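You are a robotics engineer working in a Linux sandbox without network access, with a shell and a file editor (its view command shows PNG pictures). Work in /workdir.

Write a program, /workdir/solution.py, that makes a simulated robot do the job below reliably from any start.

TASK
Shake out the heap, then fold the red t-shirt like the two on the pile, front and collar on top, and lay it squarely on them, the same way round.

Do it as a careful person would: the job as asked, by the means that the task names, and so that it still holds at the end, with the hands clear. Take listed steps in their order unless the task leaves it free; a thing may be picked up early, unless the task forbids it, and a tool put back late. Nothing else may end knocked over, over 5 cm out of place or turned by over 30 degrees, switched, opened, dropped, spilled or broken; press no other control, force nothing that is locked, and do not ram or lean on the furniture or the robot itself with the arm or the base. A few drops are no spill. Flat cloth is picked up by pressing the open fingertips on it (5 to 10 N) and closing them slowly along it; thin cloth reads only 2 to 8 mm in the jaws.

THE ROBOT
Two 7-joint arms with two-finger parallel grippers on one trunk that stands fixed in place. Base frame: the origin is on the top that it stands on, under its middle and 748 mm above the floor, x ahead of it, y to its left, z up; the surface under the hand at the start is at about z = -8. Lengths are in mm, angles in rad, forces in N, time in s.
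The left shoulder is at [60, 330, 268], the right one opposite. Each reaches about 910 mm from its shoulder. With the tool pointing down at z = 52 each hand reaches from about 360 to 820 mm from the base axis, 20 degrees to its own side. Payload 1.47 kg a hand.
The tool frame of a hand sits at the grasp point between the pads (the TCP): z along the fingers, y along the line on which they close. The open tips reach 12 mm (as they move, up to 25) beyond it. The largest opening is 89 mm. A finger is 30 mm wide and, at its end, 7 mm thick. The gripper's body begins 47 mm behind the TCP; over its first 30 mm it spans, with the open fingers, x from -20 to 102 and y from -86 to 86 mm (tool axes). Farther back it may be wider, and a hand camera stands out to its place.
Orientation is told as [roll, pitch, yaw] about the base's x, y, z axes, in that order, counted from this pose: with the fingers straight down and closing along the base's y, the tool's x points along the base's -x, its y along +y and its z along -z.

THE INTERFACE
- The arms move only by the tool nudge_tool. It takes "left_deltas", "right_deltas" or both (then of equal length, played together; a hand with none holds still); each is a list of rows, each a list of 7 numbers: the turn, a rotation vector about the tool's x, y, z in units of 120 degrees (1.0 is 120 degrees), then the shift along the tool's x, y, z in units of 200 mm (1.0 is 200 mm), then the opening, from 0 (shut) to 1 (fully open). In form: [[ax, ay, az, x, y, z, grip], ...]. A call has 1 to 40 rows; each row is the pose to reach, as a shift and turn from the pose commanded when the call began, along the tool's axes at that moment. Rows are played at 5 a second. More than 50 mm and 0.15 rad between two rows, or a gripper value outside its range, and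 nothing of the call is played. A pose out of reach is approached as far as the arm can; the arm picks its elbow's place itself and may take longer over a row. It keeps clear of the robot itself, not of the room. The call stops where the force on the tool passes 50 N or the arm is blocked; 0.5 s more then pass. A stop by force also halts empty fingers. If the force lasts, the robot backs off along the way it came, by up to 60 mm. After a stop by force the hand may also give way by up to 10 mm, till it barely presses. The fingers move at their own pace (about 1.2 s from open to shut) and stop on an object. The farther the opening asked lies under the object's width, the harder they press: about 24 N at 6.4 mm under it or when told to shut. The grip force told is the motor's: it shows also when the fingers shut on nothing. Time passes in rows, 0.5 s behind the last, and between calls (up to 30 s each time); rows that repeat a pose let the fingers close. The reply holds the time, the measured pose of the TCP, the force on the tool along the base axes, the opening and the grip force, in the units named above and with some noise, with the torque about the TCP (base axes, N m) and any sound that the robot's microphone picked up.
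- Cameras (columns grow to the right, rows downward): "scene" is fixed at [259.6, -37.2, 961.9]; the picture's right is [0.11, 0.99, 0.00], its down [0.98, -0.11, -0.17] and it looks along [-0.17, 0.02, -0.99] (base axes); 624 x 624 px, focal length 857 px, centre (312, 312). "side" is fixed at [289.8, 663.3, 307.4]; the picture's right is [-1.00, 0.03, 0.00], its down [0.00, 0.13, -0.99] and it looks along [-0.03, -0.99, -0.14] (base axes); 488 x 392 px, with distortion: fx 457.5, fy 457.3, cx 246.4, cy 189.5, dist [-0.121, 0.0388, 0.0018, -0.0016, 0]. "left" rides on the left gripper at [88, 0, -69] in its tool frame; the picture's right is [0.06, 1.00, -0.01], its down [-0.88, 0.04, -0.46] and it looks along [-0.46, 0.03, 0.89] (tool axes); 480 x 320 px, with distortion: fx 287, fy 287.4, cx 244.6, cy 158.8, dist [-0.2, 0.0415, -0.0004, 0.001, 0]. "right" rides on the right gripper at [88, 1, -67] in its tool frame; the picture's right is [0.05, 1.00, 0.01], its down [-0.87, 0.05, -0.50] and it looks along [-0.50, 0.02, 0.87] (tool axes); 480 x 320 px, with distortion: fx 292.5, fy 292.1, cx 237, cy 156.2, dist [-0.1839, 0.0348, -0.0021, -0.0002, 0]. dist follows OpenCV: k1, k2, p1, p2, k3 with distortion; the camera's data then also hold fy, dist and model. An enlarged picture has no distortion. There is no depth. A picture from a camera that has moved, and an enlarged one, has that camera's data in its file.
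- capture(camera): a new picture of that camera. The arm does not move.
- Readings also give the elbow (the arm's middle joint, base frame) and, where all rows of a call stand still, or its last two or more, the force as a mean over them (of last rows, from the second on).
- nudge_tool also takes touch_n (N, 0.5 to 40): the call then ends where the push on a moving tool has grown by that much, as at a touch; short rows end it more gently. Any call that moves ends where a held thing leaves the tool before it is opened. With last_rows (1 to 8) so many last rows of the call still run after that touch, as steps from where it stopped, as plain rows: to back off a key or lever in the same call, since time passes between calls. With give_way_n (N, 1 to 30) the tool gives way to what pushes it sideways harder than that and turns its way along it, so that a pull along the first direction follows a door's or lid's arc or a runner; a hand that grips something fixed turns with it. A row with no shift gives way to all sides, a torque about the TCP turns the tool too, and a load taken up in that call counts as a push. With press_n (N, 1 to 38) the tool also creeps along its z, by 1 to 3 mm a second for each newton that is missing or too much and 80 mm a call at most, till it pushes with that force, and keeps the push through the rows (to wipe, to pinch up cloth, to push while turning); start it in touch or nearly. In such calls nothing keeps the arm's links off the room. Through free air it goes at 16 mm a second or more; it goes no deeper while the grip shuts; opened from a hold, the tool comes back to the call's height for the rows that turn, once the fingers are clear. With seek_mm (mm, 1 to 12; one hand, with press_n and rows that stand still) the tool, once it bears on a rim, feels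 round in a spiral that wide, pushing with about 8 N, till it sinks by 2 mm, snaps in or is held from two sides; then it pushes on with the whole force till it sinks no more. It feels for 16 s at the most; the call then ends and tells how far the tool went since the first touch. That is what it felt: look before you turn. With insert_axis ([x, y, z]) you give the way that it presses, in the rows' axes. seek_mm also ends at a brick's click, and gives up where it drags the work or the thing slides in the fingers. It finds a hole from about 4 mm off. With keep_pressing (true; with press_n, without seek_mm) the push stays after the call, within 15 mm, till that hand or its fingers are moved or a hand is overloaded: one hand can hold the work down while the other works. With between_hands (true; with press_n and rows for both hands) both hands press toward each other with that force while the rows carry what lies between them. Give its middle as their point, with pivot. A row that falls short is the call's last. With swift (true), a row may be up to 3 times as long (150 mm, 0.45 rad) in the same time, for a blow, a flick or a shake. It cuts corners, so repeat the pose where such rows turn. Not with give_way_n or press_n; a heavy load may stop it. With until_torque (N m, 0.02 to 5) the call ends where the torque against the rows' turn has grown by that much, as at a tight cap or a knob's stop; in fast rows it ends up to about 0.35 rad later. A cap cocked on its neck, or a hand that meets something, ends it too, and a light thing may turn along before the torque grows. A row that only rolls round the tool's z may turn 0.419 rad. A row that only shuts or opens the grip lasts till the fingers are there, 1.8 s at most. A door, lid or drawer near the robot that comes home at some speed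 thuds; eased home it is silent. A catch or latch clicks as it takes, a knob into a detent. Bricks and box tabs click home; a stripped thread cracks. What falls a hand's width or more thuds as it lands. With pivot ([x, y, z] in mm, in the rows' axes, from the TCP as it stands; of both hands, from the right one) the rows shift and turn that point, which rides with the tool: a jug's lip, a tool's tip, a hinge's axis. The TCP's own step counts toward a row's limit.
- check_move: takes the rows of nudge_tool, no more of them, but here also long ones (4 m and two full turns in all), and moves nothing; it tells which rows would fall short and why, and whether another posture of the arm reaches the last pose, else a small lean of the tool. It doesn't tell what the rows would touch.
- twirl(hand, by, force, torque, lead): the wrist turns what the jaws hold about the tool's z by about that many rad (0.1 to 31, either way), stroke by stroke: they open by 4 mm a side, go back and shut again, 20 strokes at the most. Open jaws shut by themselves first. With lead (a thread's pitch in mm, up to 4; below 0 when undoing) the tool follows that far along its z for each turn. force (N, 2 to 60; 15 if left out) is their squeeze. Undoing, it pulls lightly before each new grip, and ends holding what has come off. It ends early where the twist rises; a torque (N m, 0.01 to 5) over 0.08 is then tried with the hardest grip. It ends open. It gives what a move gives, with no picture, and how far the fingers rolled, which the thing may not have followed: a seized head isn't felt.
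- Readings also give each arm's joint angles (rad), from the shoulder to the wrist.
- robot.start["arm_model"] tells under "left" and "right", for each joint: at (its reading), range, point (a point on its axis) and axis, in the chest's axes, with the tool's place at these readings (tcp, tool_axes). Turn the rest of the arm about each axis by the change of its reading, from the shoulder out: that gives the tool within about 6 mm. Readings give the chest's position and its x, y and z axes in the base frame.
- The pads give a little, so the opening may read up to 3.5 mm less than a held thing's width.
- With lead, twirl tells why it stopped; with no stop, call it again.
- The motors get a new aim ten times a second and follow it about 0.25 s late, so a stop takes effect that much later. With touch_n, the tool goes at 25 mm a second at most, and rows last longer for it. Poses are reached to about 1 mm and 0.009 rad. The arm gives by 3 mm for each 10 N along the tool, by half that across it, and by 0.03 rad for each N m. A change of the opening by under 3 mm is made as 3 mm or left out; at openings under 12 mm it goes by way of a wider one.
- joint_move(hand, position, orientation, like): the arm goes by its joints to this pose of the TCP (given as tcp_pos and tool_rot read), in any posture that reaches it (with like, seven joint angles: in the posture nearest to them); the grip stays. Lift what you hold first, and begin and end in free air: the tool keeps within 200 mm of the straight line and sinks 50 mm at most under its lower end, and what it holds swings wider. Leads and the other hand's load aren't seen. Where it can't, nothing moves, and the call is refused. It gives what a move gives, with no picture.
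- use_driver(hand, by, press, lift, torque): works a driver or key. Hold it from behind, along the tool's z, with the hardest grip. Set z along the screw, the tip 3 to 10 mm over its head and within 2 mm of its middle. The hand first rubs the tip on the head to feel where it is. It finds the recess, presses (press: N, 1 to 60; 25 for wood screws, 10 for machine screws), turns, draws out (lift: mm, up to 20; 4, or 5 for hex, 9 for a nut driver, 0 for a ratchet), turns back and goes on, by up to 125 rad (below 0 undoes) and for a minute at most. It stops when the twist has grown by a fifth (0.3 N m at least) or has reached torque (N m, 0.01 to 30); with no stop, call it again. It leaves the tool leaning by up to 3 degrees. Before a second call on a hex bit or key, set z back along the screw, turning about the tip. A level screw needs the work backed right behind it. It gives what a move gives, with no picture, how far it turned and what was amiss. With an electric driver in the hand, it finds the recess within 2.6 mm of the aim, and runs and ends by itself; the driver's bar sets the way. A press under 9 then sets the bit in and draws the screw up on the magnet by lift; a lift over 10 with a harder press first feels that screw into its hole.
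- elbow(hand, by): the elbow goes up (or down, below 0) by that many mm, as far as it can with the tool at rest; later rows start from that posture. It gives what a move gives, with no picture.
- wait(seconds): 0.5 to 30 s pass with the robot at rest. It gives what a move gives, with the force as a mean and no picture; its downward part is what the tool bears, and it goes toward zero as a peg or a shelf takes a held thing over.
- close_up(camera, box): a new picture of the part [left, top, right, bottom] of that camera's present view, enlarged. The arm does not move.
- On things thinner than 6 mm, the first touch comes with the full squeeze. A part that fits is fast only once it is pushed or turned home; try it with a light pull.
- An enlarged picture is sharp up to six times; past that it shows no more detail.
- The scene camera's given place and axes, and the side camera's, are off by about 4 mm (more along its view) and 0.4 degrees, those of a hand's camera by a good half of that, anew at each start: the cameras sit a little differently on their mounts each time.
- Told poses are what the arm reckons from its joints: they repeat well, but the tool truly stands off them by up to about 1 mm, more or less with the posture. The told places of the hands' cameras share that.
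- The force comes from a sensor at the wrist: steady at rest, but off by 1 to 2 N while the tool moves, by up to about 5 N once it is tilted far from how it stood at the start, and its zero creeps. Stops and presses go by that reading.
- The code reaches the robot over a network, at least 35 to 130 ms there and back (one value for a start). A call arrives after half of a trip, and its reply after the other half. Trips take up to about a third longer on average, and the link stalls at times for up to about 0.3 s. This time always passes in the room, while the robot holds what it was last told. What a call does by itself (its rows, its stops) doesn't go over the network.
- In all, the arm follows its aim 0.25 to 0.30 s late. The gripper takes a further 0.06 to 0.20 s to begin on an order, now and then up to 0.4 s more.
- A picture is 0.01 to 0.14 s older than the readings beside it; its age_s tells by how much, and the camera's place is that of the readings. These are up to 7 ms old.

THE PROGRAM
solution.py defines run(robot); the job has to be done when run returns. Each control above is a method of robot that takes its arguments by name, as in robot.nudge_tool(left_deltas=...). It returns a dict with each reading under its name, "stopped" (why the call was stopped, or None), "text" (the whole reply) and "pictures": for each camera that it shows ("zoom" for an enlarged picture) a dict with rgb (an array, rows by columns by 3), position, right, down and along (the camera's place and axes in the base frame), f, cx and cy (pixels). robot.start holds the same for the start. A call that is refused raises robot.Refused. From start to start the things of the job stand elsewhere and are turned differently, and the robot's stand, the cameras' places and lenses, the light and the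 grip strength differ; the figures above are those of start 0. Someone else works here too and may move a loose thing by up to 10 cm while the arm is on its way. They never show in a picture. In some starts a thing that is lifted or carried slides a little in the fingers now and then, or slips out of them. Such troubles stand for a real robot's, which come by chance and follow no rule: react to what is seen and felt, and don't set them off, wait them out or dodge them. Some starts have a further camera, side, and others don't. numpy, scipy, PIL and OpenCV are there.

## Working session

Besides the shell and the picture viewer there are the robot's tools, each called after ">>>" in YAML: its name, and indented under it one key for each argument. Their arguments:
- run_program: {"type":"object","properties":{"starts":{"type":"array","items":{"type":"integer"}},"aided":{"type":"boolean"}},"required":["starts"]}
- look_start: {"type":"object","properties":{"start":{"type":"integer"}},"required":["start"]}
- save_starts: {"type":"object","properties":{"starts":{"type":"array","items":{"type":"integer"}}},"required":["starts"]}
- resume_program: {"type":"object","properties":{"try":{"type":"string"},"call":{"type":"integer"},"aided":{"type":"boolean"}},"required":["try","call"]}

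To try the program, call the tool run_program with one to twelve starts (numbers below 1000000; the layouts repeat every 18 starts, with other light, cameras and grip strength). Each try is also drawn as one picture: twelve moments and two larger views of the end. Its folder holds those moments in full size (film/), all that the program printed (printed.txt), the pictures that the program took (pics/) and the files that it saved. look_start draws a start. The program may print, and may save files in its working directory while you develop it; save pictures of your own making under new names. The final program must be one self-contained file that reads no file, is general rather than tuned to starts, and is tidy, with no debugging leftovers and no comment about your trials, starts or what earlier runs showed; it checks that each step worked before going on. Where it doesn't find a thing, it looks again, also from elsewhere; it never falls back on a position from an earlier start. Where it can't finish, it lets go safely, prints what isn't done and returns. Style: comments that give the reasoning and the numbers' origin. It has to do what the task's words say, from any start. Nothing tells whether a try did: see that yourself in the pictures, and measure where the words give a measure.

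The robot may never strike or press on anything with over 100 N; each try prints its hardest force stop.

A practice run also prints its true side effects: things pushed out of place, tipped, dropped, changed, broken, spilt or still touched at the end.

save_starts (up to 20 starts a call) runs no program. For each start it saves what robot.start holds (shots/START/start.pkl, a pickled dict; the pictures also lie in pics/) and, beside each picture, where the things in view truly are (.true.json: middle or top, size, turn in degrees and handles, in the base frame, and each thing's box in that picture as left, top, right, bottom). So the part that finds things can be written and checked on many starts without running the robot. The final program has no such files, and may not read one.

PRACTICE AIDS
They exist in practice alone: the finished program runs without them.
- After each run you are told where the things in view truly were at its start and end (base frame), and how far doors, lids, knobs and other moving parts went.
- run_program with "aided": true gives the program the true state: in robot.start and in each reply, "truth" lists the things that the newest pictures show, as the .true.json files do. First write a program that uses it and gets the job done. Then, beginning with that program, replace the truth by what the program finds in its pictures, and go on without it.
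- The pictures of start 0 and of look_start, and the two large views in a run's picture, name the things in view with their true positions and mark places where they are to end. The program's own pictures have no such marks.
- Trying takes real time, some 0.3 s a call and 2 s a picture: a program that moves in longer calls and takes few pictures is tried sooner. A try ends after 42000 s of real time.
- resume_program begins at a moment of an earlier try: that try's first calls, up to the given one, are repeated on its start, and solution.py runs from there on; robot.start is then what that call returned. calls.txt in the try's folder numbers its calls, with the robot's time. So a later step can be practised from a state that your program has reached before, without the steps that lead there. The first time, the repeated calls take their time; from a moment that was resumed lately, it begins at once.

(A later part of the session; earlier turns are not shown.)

```bash
cd /workdir && cat src/a_head.py src/b_see.py
```

```text
"""Shake out a heaped red t-shirt, fold it like those on the pile and lay it on them.

Lengths are in mm and angles in rad, in the base frame.
"""
import contextlib
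import copy
import functools
import heapq
import itertools

import cv2
import numpy as np
from scipy import ndimage
from scipy.spatial.transform import Rotation

PI = np.pi
HANDS = ("left", "right")
SIDE = {"left": 1, "right": -1}
OTHER = {"left": "right", "right": "left"}
SHOULDER = {h: np.array([60.0, 330.0 * SIDE[h], 268.0]) for h in HANDS}
FULL_OPEN = 88.8
PAR = dict(hem_in=25, carry_in=28, taut=2, loops=9, bite=31, tilt=0.25, roll=6, redo=0, tries=2, hem_rise=14, rise=16, end=38, pat=6, sleeve_rise=16)


class Setback(Exception):
    """A step did not work; the shirt has to be looked at anew."""


class Impossible(Exception):
    """The job cannot go on."""


# ---------------------------------------------------------------- plane geometry

def heading(angle):
    return np.stack([np.cos(angle), np.sin(angle)], -1)


def angle_of(v):
    return np.arctan2(v[..., 1], v[..., 0])


def left_of(v):
    return np.array([-v[1], v[0]])


def norm(v):
    return np.linalg.norm(v, axis=-1)


def unit(v):
    return v / np.maximum(norm(v), 1e-9)[..., None]


def dot(a, b):
    return (a * b).sum(-1)


def distances(a, b):
    """From each of the points a to each of the points b."""
    pa, pb = a.reshape(-1, a.shape[-1]), b.reshape(-1, b.shape[-1])
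    squares = dot(pa, pa)[:, None] + dot(pb, pb) - 2 * pa @ pb.T
    return np.sqrt(np.maximum(squares, 0)).reshape(a.shape[:-1] + b.shape[:-1])


def wrap(angle, period=2 * PI):
    return (angle + period / 2) % period - period / 2


def excess(value, scale):
    """A soft limit: nothing below zero, 1 at `scale`, growing as the square."""
    return (np.maximum(value, 0) / scale) ** 2


def limit(beyond, warning):
    """The cost of going `beyond` a limit: it sets in `warning` before it, is 3 at the limit and
    soars past it."""
    return 3 * excess(beyond + warning, warning) + excess(beyond, warning / 60)


# ---------------------------------------------------------------- pictures

def project(picture, points):
    """Pixel places (of pixel corners, as cx and cy are) of points in the base frame."""
    rays = points - picture["position"]
    depth = np.maximum(rays @ picture["along"], 1e-3)
    x, y = rays @ picture["right"] / depth, rays @ picture["down"] / depth
    if "dist" in picture:
        k1, k2, p1, p2, k3 = picture["dist"]
        r2 = np.minimum(x * x + y * y, 2.5)      # the lens formula holds only inside the picture
        gain = 1 + r2 * (k1 + r2 * (k2 + r2 * k3))
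        x, y = np.clip(x, -9, 9), np.clip(y, -9, 9)
        x, y = (x * gain + 2 * p1 * x * y + p2 * (r2 + 2 * x * x),
                y * gain + 2 * p2 * x * y + p1 * (r2 + 2 * y * y))
    return np.stack([picture["cx"] + picture["f"] * x, picture["cy"] + picture.get("fy", picture["f"]) * y], -1)


class Grid:
    """Cells of a level plane: rows run along `axis`, columns to the left of it."""

    def __init__(self, middle, half, cell=1.0, axis=(1.0, 0.0)):
        self.cell = cell
        self.axes = np.array([axis, left_of(axis)], float)
        half = np.broadcast_to(half, 2).astype(float)
        self.origin = np.asarray(middle, float) - half @ self.axes
        self.shape = tuple(int(n) + 1 for n in 2 * half / cell)

    def place(self, cells):
        return self.origin + (np.asarray(cells) * self.cell) @ self.axes

    def places(self):
        return self.place(np.stack(np.indices(self.shape), -1))

    def read(self, field, places, outside=0.0):
        cells = (places - self.origin) @ self.axes.T / self.cell
        return ndimage.map_coordinates(field, np.moveaxis(cells, -1, 0), float, order=1, cval=outside)

    def view(self, picture, z):
        """The picture laid on the plane at height z, and which cells it covers."""
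        pixels = project(picture, np.dstack([self.places(), np.full(self.shape, z)])).astype(np.float32) - 0.5
        rgb = cv2.remap(picture["rgb"].astype(np.float32), pixels, None, cv2.INTER_LINEAR, borderMode=cv2.BORDER_REPLICATE)
        size = np.array(picture["rgb"].shape[1::-1])
        return rgb, ((pixels > 1) & (pixels < size - 2)).all(-1)


def disc(radius):
    size = 2 * int(round(radius)) + 1
    return cv2.getStructuringElement(cv2.MORPH_ELLIPSE, (size, size))


def grow(mask, radius):
    return cv2.dilate(mask.astype(np.uint8), disc(radius)) > 0


def shrink(mask, radius):
    return cv2.erode(mask.astype(np.uint8), disc(radius)) > 0


def blur(field, sigma):
    return cv2.GaussianBlur(field.astype(np.float32), (0, 0), sigma)


def largest_part(mask):
    labels, count = ndimage.label(mask)
    return labels == 1 + np.bincount(labels.ravel())[1:].argmax() if count else mask


def hues(rgb):
    """Each colour's share of the sum: the same in light and shade. The 6 grey levels keep
    near-black pixels neutral."""
    return (rgb + 6) / (rgb + 6).sum(-1, keepdims=True)


def redness(rgb):
    """Whatever the colour cast, wood and yellow cloth have their green about halfway between
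    red and blue or above, and red cloth far below."""
    return hues(rgb) @ [1, -2, 1]


def yellowness(rgb):
    """Wood may have nearly the yellow cloth's hue, but is darker and paler."""
    return np.minimum(rgb[..., 0], 1.25 * rgb[..., 1]) - 1.25 * rgb[..., 2]


def red_cloth(rgb, seen, cell):
    """The largest patch of red cloth, or None."""
    rgb = blur(rgb, 1.0 / cell)
    hue, red = hues(rgb), redness(rgb) * seen
    core = largest_part(shrink(red > max(0.22, 0.65 * blur(red, 15 / cell).max()), 12 / cell))
    around = grow(core, 70 / cell) & ~grow(core, 30 / cell) & seen
    if core.sum() * cell ** 2 < 1500 or not around.any():
        return None
    cloth, ground = np.median(hue[core], 0), np.median(hue[around], 0)
    mask = ((hue - ground) @ (cloth - ground) > 0.5 * dot(cloth - ground, cloth - ground)) & seen
    # Leads and plugs are 12 mm thick at most: cut off what is that thin, but keep the corners.
    body = ndimage.binary_propagation(core, mask=grow(shrink(mask, 8 / cell), 8 / cell) | core)
    return ndimage.binary_fill_holes(largest_part(mask & grow(body, 6 / cell)))


class Outline:
    """A patch of cloth as seen from above."""

    def __init__(self, grid, mask):
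        self.grid, self.mask = grid, mask
        contour = max(cv2.findContours(mask.astype(np.uint8), cv2.RETR_EXTERNAL, cv2.CHAIN_APPROX_NONE)[0], key=len)
        self.edge = grid.place(contour[:, 0, ::-1])
        self.middle = grid.place(ndimage.center_of_mass(mask))
        self.area = mask.sum() * grid.cell ** 2

    def covers(self, places):
        return self.grid.read(self.mask.view(np.uint8), places) > 0.5

    def reach(self, starts, direction):
        """How far from each start, along the direction, the last of the cloth lies."""
        steps = np.arange(-100.0, 600.0)
        inside = self.covers(np.asarray(starts)[..., None, :] + steps[:, None] * direction)
        return np.where(inside, steps, steps[0]).max(-1) + 0.5


def fit_line(s, values):
    """Value at s = 0, slope and typical miss of a line through the points, outliers ignored."""
    i, j = np.triu_indices(len(s), max(1, len(s) // 3))
    slope = np.median((values[j] - values[i]) / (s[j] - s[i]))
    level = np.median(values - slope * s)
    return level, slope, np.mean(abs(values - level - slope * s))


class Body:
    """A shirt, open or folded, whose lower end lies flat. `hem` is the middle of that end, `up`
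    points to the collar and `across` to the left of that; corners[+1] and [-1] are the end's
    corners. The sides are taken to be straight for `straight` times the width."""

    def __init__(self, outline, hem, up, width, straight=0.5):
        self.outline = outline
        for _ in range(2):
            across = left_of(up)
            along = np.linspace(0.1, straight, 20) * width
            sides = {s: fit_line(along, outline.reach(hem + along[:, None] * up, s * across)) for s in (1, -1)}
            over = np.linspace(-0.43, 0.43, 30) * width
            end = fit_line(over, outline.reach(hem + over[:, None] * across, -up))
            self.corners = {s: hem + s * sides[s][0] * across - (end[0] + s * sides[s][0] * end[1]) * up for s in (1, -1)}
            hem = (self.corners[1] + self.corners[-1]) / 2
            width = sum(level + slope * along.mean() for level, slope, _ in sides.values())
            up = unit(up + (sides[1][1] - sides[-1][1]) / 2 * across)
        self.hem, self.up, self.across, self.width = hem, up, left_of(up), width
        self.roughness = end[2] + sides[1][2] + sides[-1][2] + 20 * (abs(end[1]) + abs(sides[1][1] + sides[-1][1]))
        self.length = self.top(np.linspace(-0.25, 0.25, 41) * width).max()

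    def at(self, along, over=0.0):
        return self.hem + np.multiply.outer(along, self.up) + np.multiply.outer(over, self.across)

    def top(self, over):
        return self.outline.reach(self.at(0.0, over), self.up)

    def moved(self, by):
        grid = copy.copy(self.outline.grid)
        grid.origin = grid.origin + by
        return Body(Outline(grid, self.outline.mask), self.hem + by, self.up, self.width)


def find_body(outline, least_width, most_width):
    """Find the hem as the end of the outline that best fills a rectangle, or give None."""
    places = outline.grid.place(np.argwhere(outline.mask[::4, ::4]) * 4)
    share = (4 * outline.grid.cell) ** 2
    found = []
    for angle in np.radians(np.arange(0, 360, 2)):
        up = heading(angle)
        along, over = places @ up, places @ left_of(up)
        depth = 0.6 * least_width       # well short of the sleeves
        end = along < along.min() + depth
        width = np.ptp(over[end]) + 4
        if least_width < width < most_width:
            hem = along.min() * up + (over[end].min() + over[end].max()) / 2 * left_of(up)
            found.append((end.sum() * share / (width * depth), hem, up, width))
    if not found:
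        return None
    fill, *guess = max(found, key=lambda item: item[0])
    if fill < 0.8:
        return None
    body = Body(outline, *guess)
    return body if body.roughness < 16 and body.width > least_width else None


def folded_body(outline, up, straight=0.8):
    """The Body of a shirt whose collar points roughly along `up` and whose sides are straight
    for that share of its length."""
    width = sum(outline.reach(outline.middle - 20 * up, s * left_of(up)) for s in (1, -1))
    back, ahead = (outline.reach(outline.middle, s * up) for s in (-1, 1))
    return Body(outline, outline.middle - back * up, up, width, straight * (back + ahead) / width)


def lies_flat(body):
    """An open t-shirt is 4/3 as long as wide. Its shoulders are level with each other and slope
    up to the collar's two peaks; a tuck spoils one of these."""
    peaks = np.array([body.top(s * np.linspace(0.06, 0.24, 19) * body.width).max() for s in (1, -1)])
    slopes = np.array([body.top(s * np.array([0.3, 0.4]) * body.width) for s in (1, -1)])
    return bool(body.roughness < 10 and peaks.min() > 1.28 * body.width and np.ptp(peaks) < 14
                and abs(slopes[0] - slopes[1]).max() < 25 and 12 < peaks.mean() - slopes[:, 1].mean() < 60
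                and abs(collar_middle(body)) < 28)


def collar_middle(body):
    """How far to the left of the body's axis the collar's two peaks are centred. They stand
    80 to 100 mm apart."""
    overs = np.arange(-110.0, 111.0)
    top = np.maximum(body.top(overs), body.length - 45)
    peaked = ndimage.gaussian_filter1d(top, 3) - ndimage.gaussian_filter1d(top, 14, mode="nearest")
    middles, halves = np.arange(-45.0, 46.0), np.arange(34.0, 64.0)
    return middles[sum(np.interp(middles[:, None] + s * halves, overs, peaked) for s in (1, -1)).max(1).argmax()]


def overhang(body):
    """How far anything sticks out beyond a folded shirt's sides and lower end."""
    off = body.outline.edge - body.hem
    return max((abs(off @ body.across) - body.width / 2).max(), -(off @ body.up).min())


NECKLINE_SHOWS = 2.2        # grain and creases score up to 1.6, a neckline 3 or more


def neckline(picture, z, body):
    """How plainly the front's deep neckline shows, in percent of brightness, and how far off
    the middle. It is a dark half oval between the collar's peaks; the back has none."""
    grid = Grid(body.at(body.length), 130, axis=body.up)
    light = np.log(grid.view(picture, z)[0].sum(-1) + 20)
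    cloth = shrink(body.outline.covers(grid.places()), 3)
    darkness = 100 * cloth * (blur(light * cloth, 8) / (blur(cloth, 8) + 1e-6) - blur(light, 2))
    arc = heading(np.linspace(PI - 1.1, PI + 1.1, 24))
    shapes = np.array(list(itertools.product(range(-25, 16, 2), range(-36, 37, 3), (48, 60), (46, 54, 62))))
    marks = grid.read(darkness, grid.place(130 + shapes[:, None, :2] + shapes[:, None, 2:] * arc))
    scores = np.sort(marks)[:, :16].mean(1)        # a crease darkens only a part of the arc
    return scores.max(), shapes[scores.argmax(), 1]


def yellowest(grid, rgb, seen):
    """By how much the yellowest shirt-sized patch outdoes a ring round it, and where it is."""
    yellow = blur(yellowness(rgb) * seen, 10 / grid.cell)
    every = int(20 / grid.cell)
    around = ndimage.percentile_filter(yellow[::every, ::every], 85, footprint=disc(11) > np.pad(disc(8), 3))
    lead = blur(cv2.erode(yellow, disc(40 / grid.cell)), 30 / grid.cell) - cv2.resize(around, yellow.shape[::-1])
    return lead.max(), grid.place(np.unravel_index(lead.argmax(), lead.shape))


def find_pile(picture, z, near):
    """The folded yellow shirt about that place as a Body, or None."""
    for _ in range(2):      # the second round starts from the true middle
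        grid = Grid(near, 230, 2.0)
        marks = np.array([cv2.GC_FGD, cv2.GC_PR_FGD, cv2.GC_PR_BGD, cv2.GC_BGD], np.uint8)[
            np.digitize(norm(grid.places() - near), [45, 85, 195])]
        cv2.grabCut(grid.view(picture, z)[0].astype(np.uint8), marks, None, None, None, 4, cv2.GC_INIT_WITH_MASK)
        mask = ndimage.binary_fill_holes(marks % 2 == 1)
        outline = Outline(grid, mask & grow(largest_part(shrink(mask, 10)), 16))
        near = outline.middle
    _, size, angle = cv2.minAreaRect(outline.edge.astype(np.float32))
    if min(size) < 130 or max(size) > 300 or outline.area < 0.83 * size[0] * size[1]:
        return None
    bodies = [folded_body(outline, heading(np.radians(angle) + k * PI / 2)) for k in range(4)]
    pile = max(bodies, key=lambda body: neckline(picture, z, body)[0] - 0.3 * body.roughness)
    return pile if pile.roughness < 11 and neckline(picture, z, pile)[0] > NECKLINE_SHOWS else None


def matching_height(first, second, middle, heights):
    """The height at which two pictures of the cloth round `middle` agree best."""
    grid, scores = Grid(middle, 65), []
    for z in heights:
        a, b = (blur(grey, 1) - blur(grey, 8) for grey in (grid.view(p, z)[0].sum(-1) for p in (first, second)))
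        scores.append(np.corrcoef(a.ravel(), b.ravel())[0, 1])
    return heights[np.argmax(scores)]


def drift(picture, z, outline, middle, half, tint):
    """How far the part of an outline round `middle` has been moved, as a hand's camera sees it
    from close by. It is zero unless another place fits its edge far better."""
    cell, span = 3.0, 37        # things get moved by 100 mm at most
    rgb, seen = Grid(middle, half + span * cell, cell).view(picture, z)
    seen &= ~grow(rgb.max(-1) < 0.5 * np.percentile(rgb.max(-1), 80), 2)      # the black fingers
    if tint is not redness:
        seen &= ~grow(redness(rgb) > 0.3, 2)                                  # the shirt in them
    cloth = outline.covers(Grid(middle, half, cell).places())
    contrast, shown = 0.0, True
    for sign, band in ((1, shrink(cloth, 2) & ~shrink(cloth, 8)), (-1, grow(cloth, 8) & ~grow(cloth, 2))):
        total, count = (cv2.matchTemplate(field.astype(np.float32), band.astype(np.float32), cv2.TM_CCORR)
                        for field in (tint(rgb) * seen, seen))
        contrast, shown = contrast + sign * total / (count + 1), shown & (count > 0.3 * band.sum())
    best = np.unravel_index((contrast * shown).argmax(), shown.shape)
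    moved = shown[span, span] and contrast[span, span] < 0.5 * contrast[best]
    return (np.array(best) - span) * cell * moved


# ---------------------------------------------------------------- the bench

def bare_wood(grid, rgb, seen):
    """Which cells are bare bench. Its grain runs roughly along the grid's rows."""
    colour = np.log(blur(rgb, 0.7) + 8)
    ahead = seen & (norm((grid.places() - (330, 0)) / (180, 400)) < 1)
    tint = blur(colour, 1.5) - np.median(colour[ahead], 0)
    shade = np.maximum(-tint.mean(-1), 0)       # dark corners of a picture are also greyer
    wooden = seen & (np.ptp(tint, axis=-1) < 0.27 + 0.2 * shade) & (shade < 0.8) & (tint.mean(-1) < 0.35)
    # Leads are too thin to show their colour, but they interrupt the grain.
    odd = norm(colour - ndimage.median_filter(colour, (1, 13, 1)))
    noise = np.median(odd[ahead])
    thin = ndimage.binary_propagation(odd > 0.1 + 3 * noise, np.ones((3, 3)), odd > 0.04 + 2.5 * noise)
    labels, _ = ndimage.label(thin | ~wooden, np.ones((3, 3)))
    return shrink((labels == 0) | (np.bincount(labels.ravel())[labels] < 10), 1)


def far_edge(grid, views):
    """The bench's far edge as (normal, distance), from pairs of colours and bare cells: the
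    first straight line across at which the wood ends or its colour steps."""
    def lines(ahead):
        strip = Grid(580 * ahead, (280, 260), 4.0, ahead).places()
        colours = [[grid.read(np.log(rgb[..., k] + 8), strip) for k in range(3)] for rgb, _ in views]
        return strip[:, 0] @ ahead, np.array(colours), np.array([[grid.read(1.0 * bare, strip)] for _, bare in views])

    ahead = max(heading(np.radians(np.arange(-20, 20.1, 0.5))),
                key=lambda way: (np.diff(lines(way)[1].mean(-1)[..., 48:118]) ** 2).sum())
    depths, colours, bare = lines(ahead)
    colour = ((colours * bare).sum(-1) / (bare.sum(-1) + 1e-6)).mean(0).T
    share = bare.mean(-1).min((0, 1))
    for row in np.flatnonzero(depths > 480):
        usual = np.median(colour[row - 25:row - 3], 0)
        grain, change = abs((colour[row - 40:row - 3] - usual).mean(1)).max(), colour[row] - usual
        if share[row] < 0.5 * share[row - 5] or np.ptp(change) > 0.1 or abs(change.mean()) > 0.08 + grain:
            break
    return ahead, depths[row]


def floor_shows(pictures, ahead, depth):
    """Whether two pictures agree on the floor's pattern, 748 mm down, beyond the bench's edge."""
    grid, shown, patterns = Grid((1000, 0), (400, 700), 5.0), True, []
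    for picture in pictures:
        (rgb, seen), eye = grid.view(picture, -748), picture["position"]
        shown &= seen & ((eye[:2] + (grid.places() - eye[:2]) * eye[2] / (eye[2] + 748)) @ ahead > depth + 10)
        grey = blur(rgb.sum(-1), 1.5)
        patterns.append(np.sign(grey - ndimage.gaussian_filter1d(grey, 6)))
    agreement = (patterns[0] * patterns[1])[shrink(shown, 5)]
    return len(agreement) > 4000 and agreement.mean() > 0.18        # chance gives up to 0.1


class Room:
    """What the arms and the shirt have to keep clear of. Unless the floor shows there, a wall is
    taken to stand at the bench's far edge; there may also be one right behind the robot's feet."""

    def __init__(self):
        self.grid = Grid((390, 0), (520, 900), 4.0)
        self.level = 0.0                                # the robot stands on the bench
        self.ahead, self.depth = heading(0.0), 560.0    # no farther than the hands are at first
        self.walled = True
        self.heights = self.margins = np.zeros(self.grid.shape)
        self.pile, self.pile_top = None, None

    def on_bench(self, places):
        return places @ self.ahead < self.depth

    def survey(self, pictures):
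        grid, places = self.grid, self.grid.places()
        shown = [grid.view(picture, self.level) for picture in pictures]
        views = [(rgb, bare_wood(grid, rgb, seen)) for rgb, seen in shown]
        self.ahead, self.depth = far_edge(grid, views[:2])
        self.walled = not floor_shows(pictures[:2], self.ahead, self.depth)
        free = np.any([bare for _, bare in views], 0)
        for rgb, seen in shown:
            shirt = red_cloth(rgb, seen & self.on_bench(places) & ndimage.binary_fill_holes(grow(free, 20)), grid.cell)
            if shirt is not None:
                free |= grow(shirt, 24 / grid.cell)     # with its shadow
        # Without depth, take a thing to be twice as high as it is wide, up to a chart's height.
        things = ~free & self.on_bench(places) & (places[..., 0] > 300)
        self.heights = cv2.dilate(np.minimum(270, 4 * grid.cell * ndimage.distance_transform_edt(things)), disc(10))
        feet = (norm(places) < 60) | (abs(abs(places) - (60, 330)).max(-1) < 72)
        self.margins = grid.cell * sum(sign * ndimage.distance_transform_edt(cells) for sign, cells in (
            (1, free & ~feet & self.on_bench(places)), (-1, ~free | feet | ~self.on_bench(places))))

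    def set_pile(self, pile, top):
        self.pile, self.pile_top = pile, top
        self.heights = self.heights * (norm(self.grid.places() - pile.outline.middle) > 300)

    def off_pile(self, places):
        pile = self.pile
        off = places - pile.at(pile.length / 2)
        beyond = abs(np.stack([off @ pile.up, off @ pile.across], -1)) - (pile.length / 2 + 5, pile.width / 2 + 8)
        return norm(np.maximum(beyond, 0)) + np.minimum(beyond.max(-1), 0)

    def margin(self, places):
        """How far each place lies inside the free part of the bench."""
        return np.minimum(self.grid.read(self.margins, places, -99), self.off_pile(places))

    def cost(self, balls, spare=0.0):
        depths = balls[..., :2] @ self.ahead
        bottoms = (balls[..., 2] - BALL_RADII)[..., 3:]         # the fingers have to go low
        cost = (self.walled * limit((depths + BALL_RADII).max(-1) + spare + 5 - self.depth, 30)
                + limit(-150 - (depths - BALL_RADII).min(-1), 30)
                + excess((self.grid.read(self.heights, balls[..., 3:, :2]) - bottoms).max(-1), 40))
        if self.pile:
            tcp, camera = balls[..., 0, :], balls[..., 3, :]
            cost += limit(np.where(self.off_pile(camera[..., :2]) < 20, self.pile_top + 12, self.level) - bottoms[..., 0], 15)
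            # Fingers that work on the bench must not catch the pile's edge.
            cost += (tcp[..., 2] < self.level + 38) * limit(15 - self.off_pile(tcp[..., :2]), 20)
        return cost
```

```bash
cd /workdir && cat src/c_arm.py
```

```text
# ---------------------------------------------------------------- the arms' geometry
# A pose is [x, y, z, yaw, lean_x, lean_y, opening]: x and y of the middle between the
# fingertips, z of their lowest corner, a yaw that is never wrapped (so that a straight line
# between two poses turns the wrist the allowed way round), and the way the wrist leans.

def tip_reach(opening):
    """How far the tips stand beyond the TCP: they swing on 55 mm links, from 12 mm when open
    to 25 mm when nearly shut."""
    return np.sqrt(55.0 ** 2 - (35.5 - (FULL_OPEN - opening) / 2) ** 2) - 30.0


def tool_axes(pose):
    flat = np.reshape(pose, (-1, 7))
    zero = np.zeros(len(flat))
    turn = (Rotation.from_rotvec(np.stack([-flat[:, 5], flat[:, 4], zero], 1))
            * Rotation.from_rotvec(np.stack([zero, zero, flat[:, 3]], 1)))
    return (turn.as_matrix() * [-1, 1, -1]).reshape(np.shape(pose)[:-1] + (3, 3))


def tcp_offset(pose, axes):
    """From a pose's x, y, z to its TCP. A tip is 7 mm thick, and about 24 mm of the finger's
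    30 mm width are left between its bevels."""
    opening = pose[..., 6]
    offset = -tip_reach(opening)[..., None] * axes[..., 2]
    offset[..., 2] += 12 * abs(axes[..., 2, 0]) + (opening / 2 + 7) * abs(axes[..., 2, 1])
    return offset


def shifted(pose, by=(0, 0), up=0.0, opening=None):
    pose = pose + [by[0], by[1], up, 0, 0, 0, 0]
    if opening is not None:
        pose[6] = opening
    return pose


def turned(poses, about, angle, by):
    """The poses turned about an upright axis, and shifted."""
    turn = heading(angle + np.array([0, PI / 2]))
    return np.column_stack([(poses[:, :2] - about) @ turn + about + by, poses[:, 2], poses[:, 3] + angle,
                            poses[:, 4:6] @ turn, poses[:, 6]])


def resting(hand, bearing):
    """A pose in the middle of all the joints' ranges, at that bearing from the shoulder. The
    fingers point a little inward, so that the camera does not stand out beyond the wrist."""
    return np.array([*(SHOULDER[hand][:2] + 245 * heading(bearing)), 390, PI + bearing, *(0.3 * heading(bearing)), FULL_OPEN])


PARKED = {hand: resting(hand, 0.75 * SIDE[hand]) for hand in HANDS}     # out of the other's view

# Links as in robot.start["arm_model"]: shoulder to elbow, elbow to wrist, the wrist's sideways
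# step, and from there to the TCP. The elbow is set off, so that the axes of upper arm and
# forearm make these angles with their chords.
UPPER_ARM, FOREARM, WRIST_STEP, HAND_LENGTH = 297.7, 351.2, 76.0, 247.0
UPPER_SKEW, FOREARM_SKEW = 0.177, 0.222

# Balls that cover fingers, knuckles (2), camera, gripper (2), flange, wrist, forearm (3), elbow
# and upper arm, with 10 mm or so to spare. Only the first nine can meet the robot's trunk.
BALL_RADII = np.array([24, 40, 40, 30, 52, 48, 52, 58, 58, 60, 64, 72, 72.0])
OUTER_BALLS = 9
# x, y, z, radius of the space that the controller keeps clear: round both arms' columns and
# shoulders, and round the mast between them, which leans backwards.
TRUNK_BALLS = np.array([[60, y, z, 97] for y in (330, -330) for z in (20, 80, 140, 200)]
                       + [[*shoulder, 115] for shoulder in SHOULDER.values()]
                       + [[10, 0, 50, 62], [60, 0, 55, 35]]
                       + [[-0.2 * z, 0, z, 37] for z in range(130, 900, 60)], float)


def arm_balls(hand, elbow, forearm, wrist, tcp, x, y, z):
    return np.stack([tcp, tcp - 65 * z + 32 * y, tcp - 65 * z - 32 * y, tcp + 88 * x - 69 * z,
                     tcp - 125 * z - 8 * x, tcp - 185 * z, tcp - HAND_LENGTH * z, wrist, wrist - 90 * forearm,
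                     wrist - 180 * forearm, wrist - 270 * forearm, elbow, (elbow + SHOULDER[hand]) / 2], -2)


def arm_shape(hand, poses):
    """The arm's balls and joint angles with the elbow up, and a cost for nearing its limits."""
    axes = tool_axes(poses)
    x, y, z = axes[..., 0], axes[..., 1], axes[..., 2]
    tcp = poses[..., :3] + tcp_offset(poses, axes)
    flange = tcp - HAND_LENGTH * z
    shoulder = SHOULDER[hand]
    step = unit((flange - shoulder) * [1, 1, 0]) + [0, 0, 1]
    for _ in range(3):      # the wrist's step lies in the plane of forearm and tool
        step = unit(step - dot(step, z)[..., None] * z)
        wrist = flange - WRIST_STEP * step
        stretch, line = norm(wrist - shoulder), unit(wrist - shoulder)
        outward = unit(line * [1, 1, 0])
        hinge = np.cross([0, 0, 1], outward)
        along = np.clip((stretch ** 2 + UPPER_ARM ** 2 - FOREARM ** 2) / (2 * stretch), -UPPER_ARM, UPPER_ARM)
        elbow = shoulder + along[..., None] * line + np.sqrt(UPPER_ARM ** 2 - along ** 2)[..., None] * np.cross(line, hinge)
        chord = unit(wrist - elbow)
        forearm = np.cos(FOREARM_SKEW) * chord + np.sin(FOREARM_SKEW) * np.cross(hinge, chord)
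        step = forearm + 0.2 * step
    step = unit(flange - wrist)
    nominal = poses[..., 3] - angle_of(flange - shoulder) - PI
    roll = nominal + wrap(np.arctan2(dot(y, step), dot(x, step)) - nominal)
    upper, fore = (np.arctan2(dot(v, outward), v[..., 2]) for v in (elbow - shoulder, forearm))
    bend = np.cross(step, z)
    twist = np.arctan2(dot(np.cross(hinge, bend), forearm), dot(hinge, bend))
    mirror = -SIDE[hand]
    joints = np.stack([mirror * angle_of(outward), upper - UPPER_SKEW, 0 * upper, fore - upper + UPPER_SKEW,
                       mirror * twist, np.arctan2(dot(forearm, step), dot(forearm, z)), -mirror * roll], -1)
    balls = arm_balls(hand, elbow, forearm, wrist, tcp, x, y, z)
    gaps = distances(balls[..., :OUTER_BALLS, :], TRUNK_BALLS[:, :3]) - TRUNK_BALLS[:, 3]
    gap = (gaps.min(-1) - BALL_RADII[:OUTER_BALLS]).min(-1)
    cost = (limit(stretch - 636, 40)                        # the arm is straight at 649
            + limit(170 - stretch, 90)                      # and folded up tight at 145
            + limit(100 - dot(wrist - shoulder, outward), 140)      # the shoulder's singular pose
            + limit(abs(roll) - 2.95, 0.5)                  # the last joint ends at 3.05
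            + limit(abs(twist) - 1.9, 0.8)
            + limit(5 - gap, 35))
    return balls, joints, cost


def arms_gap(a, b):
    """The clearance between each of one arm's shapes and each of the other's."""
    return ((distances(a, b) - BALL_RADII).min(3) - BALL_RADII[:, None]).min(1)


class Choices:
    """The best few of the poses among which one hand may choose at one moment."""

    def __init__(self, hand, poses, cost, room, spare=0.0):
        balls, _, strain = arm_shape(hand, poses)
        cost = cost + strain + room.cost(balls, spare)
        best = np.argsort(cost)[:26]
        self.poses, self.balls, self.cost, self.spare = poses[best], balls[best], cost[best], spare

    def beside(self, right):
        """The cost of each pairing of these, the left hand's, with the right hand's. Hands that
        have passed each other leave the elbows no leeway, however they lean."""
        return (self.cost[:, None] + right.cost + limit(self.spare - arms_gap(self.balls, right.balls), 35)
                + excess(right.poses[:, 1] - self.poses[:, [1]] - 10, 9))


# Leans as (sideways, along the jaw): where the fingertips press on the cloth both have to touch,
# so there the hand may only lean sideways.
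PRESSING_LEANS = np.outer(np.linspace(-0.45, 0.45, 7), [1, 0])
FREE_LEANS = np.array([lean for lean in itertools.product(np.linspace(-1.05, 1.05, 15), np.linspace(-1, 1, 9))
                       if np.hypot(*lean) < 1.2])


class Station:
    """A place that the fingertips pass. `jaw` is the direction in which they close, give or
    take half a turn. Where they let go, the hand should lean by `lean`."""

    def __init__(self, xy, z, jaw, opening=0.0, lean=None, pressing=False, tilt=0.0):
        self.pose = np.array([xy[0], xy[1], z, jaw - PI / 2, 0, 0, opening], float)
        leans = PRESSING_LEANS + (0, tilt) if pressing else FREE_LEANS
        self.leans = leans @ heading(np.array([jaw - PI / 2, jaw]))
        self.cost = ((leans / (0.3 if pressing else 0.8)) ** 2).sum(1)
        if lean is not None:
            self.cost += ((leans[:, 1] - lean @ heading(jaw)) / 0.4) ** 2

    def choices(self, hand, turn, room):
        poses = np.tile(self.pose, (len(self.leans), 1))
        poses[:, 3] += turn
        poses[:, 4:6] = self.leans
        return Choices(hand, poses, self.cost, room)


def change_cost(old, new):
    """Leaning along the jaw only bends held cloth, but a change of the sideways lean wrings it."""
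    before, after = (dot(poses[:, 4:6], heading(poses[:, 3])) for poses in (old, new))
    return 1.5 * distances(old[:, 4:6], new[:, 4:6]) ** 2 + 7 * abs(before[:, None] - after)


def smoothest(left, right):
    """The cheapest way through two hands' lists of Choices, changes of lean counted in."""
    total, trail, last = 0.0, [], None
    for pair in zip(left, right):
        if last:
            a, b = (change_cost(old.poses, new.poses) for old, new in zip(last, pair))
            first = total[:, None, :] + a[:, :, None]
            second = first.min(0)[:, :, None] + b
            trail.append((first.argmin(0), second.argmin(1)))
            total = second.min(1)
        total, last = total + pair[0].beside(pair[1]), pair
    picks = [np.unravel_index(total.argmin(), total.shape)]
    for from_left, from_right in reversed(trail):
        i, j = picks[0]
        picks.insert(0, (from_left[i, from_right[i, j]], from_right[i, j]))
    return total.min(), {hand: np.array([choices.poses[pick[k]] for choices, pick in zip(track, picks)])
                         for k, (hand, track) in enumerate(zip(HANDS, (left, right)))}


AWKWARD, UNSAFE = 120, 450      # costs of a plan that goes up to some limits, and beyond them


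def plan_tracks(tracks, room, begun=None):
    """Share two lists of Stations out between the hands. For each way of doing so, and each way
    round that the jaws can face, find the leans that keep the arms in range and clear. Hands that
    have `begun`, at these poses, have only one way left. Yields (cost, {hand: poses}), best first."""
    ways = {}
    for (index, track), hand in itertools.product(enumerate(tracks), HANDS):
        middle = np.mean([s.pose[3] - angle_of(s.pose[:3] - SHOULDER[hand]) - PI for s in track])
        first = wrap(middle, PI) - middle
        turns = [first, first - PI * np.sign(first + middle)]
        if begun:
            change = begun[hand] - track[0].pose
            turns = [change[3]] if norm(change[:2]) < 1 else []
        ways[index, hand] = [[s.choices(hand, turn, room) for s in track] for turn in turns]
    # What the hands cost singly is a lower bound, so most pairings never need working out.
    queue = [(sum(c.cost[0] for c in left + right), (left, right)) for index in (0, 1)
             for left in ways[index, "left"] for right in ways[1 - index, "right"]]
    while queue:
        cost, way = queue.pop(np.argmin([cost for cost, _ in queue]))
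        if isinstance(way, dict):
            yield cost, way
        else:
            queue.append(smoothest(*way))


def stand_off(poses, room, up):
    """Poses above these, in air free enough for the joints to take their own way from there."""
    offsets = [np.zeros(2)] + [size * heading(k * PI / 4) for size in (40, 80) for k in range(8)]
    left, right = (Choices(hand, np.array([shifted(poses[hand], by, up) for by in offsets]),
                           norm(np.array(offsets)) / 200, room, spare=50) for hand in HANDS)
    table = left.beside(right)
    i, j = np.unravel_index(table.argmin(), table.shape)
    return {"left": left.poses[i], "right": right.poses[j]}


# ---------------------------------------------------------------- moving

class Arms:
    """Moves the hands through poses. Rows count from the pose last commanded, so that pose is
    kept here and drawn towards the readings whenever the hand bears no load."""

    def __init__(self, robot, room):
        self.robot, self.room = robot, room
        self.reading = robot.start
        self.pose = {h: self.measured(h, robot.start[h + "_gripper_width"]) for h in HANDS}
        self.trail = []         # the pairs of poses passed since the last pinch

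    def measured(self, hand, opening):
        tcp = np.array(self.reading[hand + "_tcp_pos"], float)
        turn = Rotation.from_euler("xyz", self.reading[hand + "_tool_rot"])
        up = turn.apply([0, 0, 1])
        lean = up[:2] / np.sinc(np.arccos(min(1.0, up[2])) / PI)
        yaw = angle_of((Rotation.from_rotvec([lean[1], -lean[0], 0]) * turn).apply([1, 0, 0]))
        # The last joint reads 0 with the camera facing away from the shoulder.
        near = (angle_of(tcp + HAND_LENGTH * up - SHOULDER[hand]) + PI
                + SIDE[hand] * self.reading[hand + "_joint angles"][6])
        pose = np.array([0, 0, 0, near + wrap(yaw - near), lean[0], lean[1], min(opening, FULL_OPEN)])
        pose[:3] = tcp - tcp_offset(pose, tool_axes(pose))
        return pose

    def width(self, hand):
        return self.reading[hand + "_gripper_width"]

    def force(self, hand):
        return np.array(self.reading[hand + "_force"], float)

    def rows(self, paths):
        rows = {}
        for hand, path in paths.items():
            poses = np.array([self.pose[hand], *path])
            axes = tool_axes(poses)
            tcp = poses[:, :3] + tcp_offset(poses, axes)
            turns = Rotation.from_matrix(axes[0].T @ axes[1:]).as_rotvec() / np.radians(120)
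            grips = np.clip(poses[1:, 6:] / FULL_OPEN, 0, 1)
            rows[hand + "_deltas"] = np.hstack([turns, (tcp[1:] - tcp[0]) @ axes[0] / 200, grips]).tolist()
        return rows

    def can(self, paths):
        try:
            return "would fall short" not in self.robot.check_move(**self.rows(paths))["text"]
        except self.robot.Refused:
            return False

    def play(self, paths, **options):
        """One call, a row for each pose. Tells whether the hands got to the last one."""
        self.reading = self.robot.nudge_tool(**self.rows(paths), **options)
        arrived = not self.reading["stopped"]
        for hand, path in paths.items():
            seen = self.measured(hand, path[-1][6])
            error = seen - path[-1]
            error[3] = wrap(error[3])
            if "press_n" in options:
                self.pose[hand] = shifted(seen, up=-0.3 * options["press_n"])    # it gives 0.3 mm/N
            elif self.reading["stopped"] or norm(error[:3]) > 8 or norm(error[3:6]) > 0.07:
                self.pose[hand] = seen
                arrived = False
            else:
                self.pose[hand] = seen - error * (0.7 if norm(self.force(hand)) < 2 else 1.0)
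        return arrived

    def move(self, paths, stride=45.0):
        """Go through the poses on straight lines, `stride` mm to a row (one figure, or one for
        each leg). A row that falls short ends its call, so the rest is then tried again."""
        legs = len(next(iter(paths.values())))
        rows, at = {hand: [] for hand in paths}, {hand: self.pose[hand] for hand in paths}
        for leg, pace in enumerate(np.broadcast_to(stride, legs)):
            change = {hand: paths[hand][leg] - at[hand] for hand in paths}
            count = int(np.ceil(max(max(1, norm(c[:3]) / pace, np.hypot(c[3], norm(c[4:6])) / 0.12)
                                    for c in change.values())))
            for hand in paths:
                rows[hand] += [at[hand] + change[hand] * k / count for k in range(1, count + 1)]
                at[hand] = paths[hand][leg]
        misses = 0
        while rows[hand]:
            count, lagging = self.safe_rows({h: rows[h][:40] for h in paths})
            part = {h: rows[h][:count] for h in paths}
            stuck = False
            if not self.play(part, swift=misses > 0):
                off = sum(norm((np.array(part[h]) - self.pose[h]) * [1, 1, 1, 200, 200, 200, 0]) for h in paths)
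                count, misses = off.argmin() + 1, misses + 1
                stuck = bool(self.reading["stopped"] or off.min() > 45 or misses > 8)
            self.trail += [{**self.pose, **{h: part[h][k] for h in paths}} for k in range(count - stuck)]
            if stuck:
                raise Setback(self.reading["stopped"] or "an arm fell short")
            if lagging:
                with contextlib.suppress(self.robot.Refused):
                    self.reading = self.robot.elbow(hand=lagging, by=150)
            rows = {h: rows[h][count:] for h in paths}

    def safe_rows(self, paths):
        """The controller moves the joints as little as it can, so an elbow lags behind and sinks
        to one side. Gives how many rows can run before that brings it near the wall or the other
        arm, and whose elbow has then to be raised."""
        joints = {hand: np.array(self.reading[hand + "_joint angles"]) for hand in HANDS}
        for count, poses in enumerate(zip(*paths.values()), 1):
            for hand, pose in zip(paths, poses):
                joints[hand] = self.step_joints(hand, joints[hand], pose)
            real = {hand: self.balls(hand, joints[hand][None]) for hand in HANDS}
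            ideal = {**real, **{hand: arm_shape(hand, pose[None])[0] for hand, pose in zip(paths, poses)}}
            lags = {hand: norm(real[hand] - ideal[hand]).max() for hand in HANDS}
            if count > 1 and max(lags.values()) > 30 and self.hazard(**real) > self.hazard(**ideal) + 5:
                return count, max(lags, key=lags.get)
        return count, None

    def hazard(self, left, right, spare=0.0):
        return self.room.cost(np.concatenate([left, right]), spare).max() + limit(-arms_gap(left, right).min(), 35)

    def clear_poses(self, paths):
        """Through how many of their poses the arms keep clear of the room and of each other."""
        shapes = [arm_shape(hand, np.array(paths[hand]))[0] for hand in HANDS]
        return np.cumprod([self.hazard(left[None], right[None]) < UNSAFE for left, right in zip(*shapes)]).sum()

    def step_joints(self, hand, joints, pose):
        goal = tool_axes(pose)
        for _ in range(2):
            (points,), (axes,) = self.links(hand, joints[None])
            jacobian = np.hstack([np.cross(axes[:7], points[7] - points[:7]) / 1000, axes[:7]]).T
            error = np.r_[(pose[:3] + tcp_offset(pose, goal) - points[7]) / 1000,
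                          Rotation.from_matrix(goal @ axes[7:]).as_rotvec()]
            joints = joints + np.linalg.pinv(jacobian, 0.002) @ error
        return joints

    def open_wide(self):
        """Open fingers hide the least from a hand's camera."""
        if min(pose[6] for pose in self.pose.values()) < FULL_OPEN - 3:
            self.move({hand: [shifted(pose, opening=FULL_OPEN)] for hand, pose in self.pose.items()})

    def links(self, hand, postures):
        """For each posture, points on the joints' axes and the TCP; those axes and the tool's."""
        model = self.robot.start["arm_model"][hand]
        angles = postures - model["at"]
        points = np.tile(np.array([*model["point"], model["tcp"]]) + [0, 0, SHOULDER[hand][2]], (len(angles), 1, 1))
        axes = np.tile(np.array([*model["axis"], *model["tool_axes"]], float), (len(angles), 1, 1))
        for k in range(7):
            turn = Rotation.from_rotvec(-axes[:, k] * angles[:, [k]]).as_matrix()
            points[:, k + 1:] = (points[:, k + 1:] - points[:, [k]]) @ turn + points[:, [k]]
            axes[:, k + 1:] = axes[:, k + 1:] @ turn
        return points, axes

    def balls(self, hand, postures):
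        points, axes = self.links(hand, postures)
        return arm_balls(hand, points[:, 3], -SIDE[hand] * axes[:, 4], points[:, 5], points[:, 7],
                         axes[:, 7], axes[:, 8], axes[:, 9])

    def routes(self, hand, pose):
        """(cost, poses) by which the joints can get there, best first. Their way bulges, so a
        stretched or folded arm may have to take a middling posture before it swings round."""
        now, other = (np.array(self.reading[h + "_joint angles"]) for h in (hand, OTHER[hand]))
        obstacle = self.balls(OTHER[hand], other[None])
        bearings = np.clip(-SIDE[hand] * np.array([now[0] + now[2], arm_shape(hand, pose)[1][0], 0]), -1, 1)
        vias = [shifted(resting(hand, bearing), opening=pose[6]) for bearing in bearings]
        routes = []
        for poses in [[pose], [*vias[:2], pose]] + [[via, pose] for via in vias]:
            joints = [now] + [arm_shape(hand, p)[1] for p in poses]
            balls = self.balls(hand, np.concatenate([np.linspace(a, b, 12) for a, b in zip(joints, joints[1:])]))
            routes.append((self.hazard(balls, obstacle, spare=25) + 3 * len(poses), poses))
        return sorted(routes, key=lambda item: item[0])

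    def swing(self, hand, pose):
        """One move by the joints. Tells whether the controller found a way."""
        axes, joints = tool_axes(pose), arm_shape(hand, pose)[1]
        if abs(joints - self.reading[hand + "_joint angles"]).max() < 0.02:
            return True
        try:
            self.reading = self.robot.joint_move(
                hand=hand, position=(pose[:3] + tcp_offset(pose, axes)).tolist(), like=joints.tolist(),
                orientation=Rotation.from_matrix(axes * [-1, 1, -1]).as_euler("xyz").tolist())
        except self.robot.Refused:
            return False
        self.pose[hand] = self.measured(hand, pose[6])
        if self.reading["stopped"]:
            raise Setback(self.reading["stopped"])
        return True

    def reach(self, goals):
        """Go through free air by the joints, which also puts the elbows up, as the plans expect."""
        goals = {hand: shifted(pose, opening=self.pose[hand][6]) for hand, pose in goals.items()}
        while goals:
            routes = {hand: self.routes(hand, pose) for hand, pose in goals.items()}
            hand = min(goals, key=lambda h: routes[h][0][0])
            say('   route', hand, [round(c) for c, _ in routes[hand]])  #D
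            sound = [poses for cost, poses in routes[hand] if cost < routes[hand][0][0] + AWKWARD]
            if not any(all(self.swing(hand, pose) for pose in poses) for poses in sound):
                self.move({hand: [goals[hand]]})
            del goals[hand]
```

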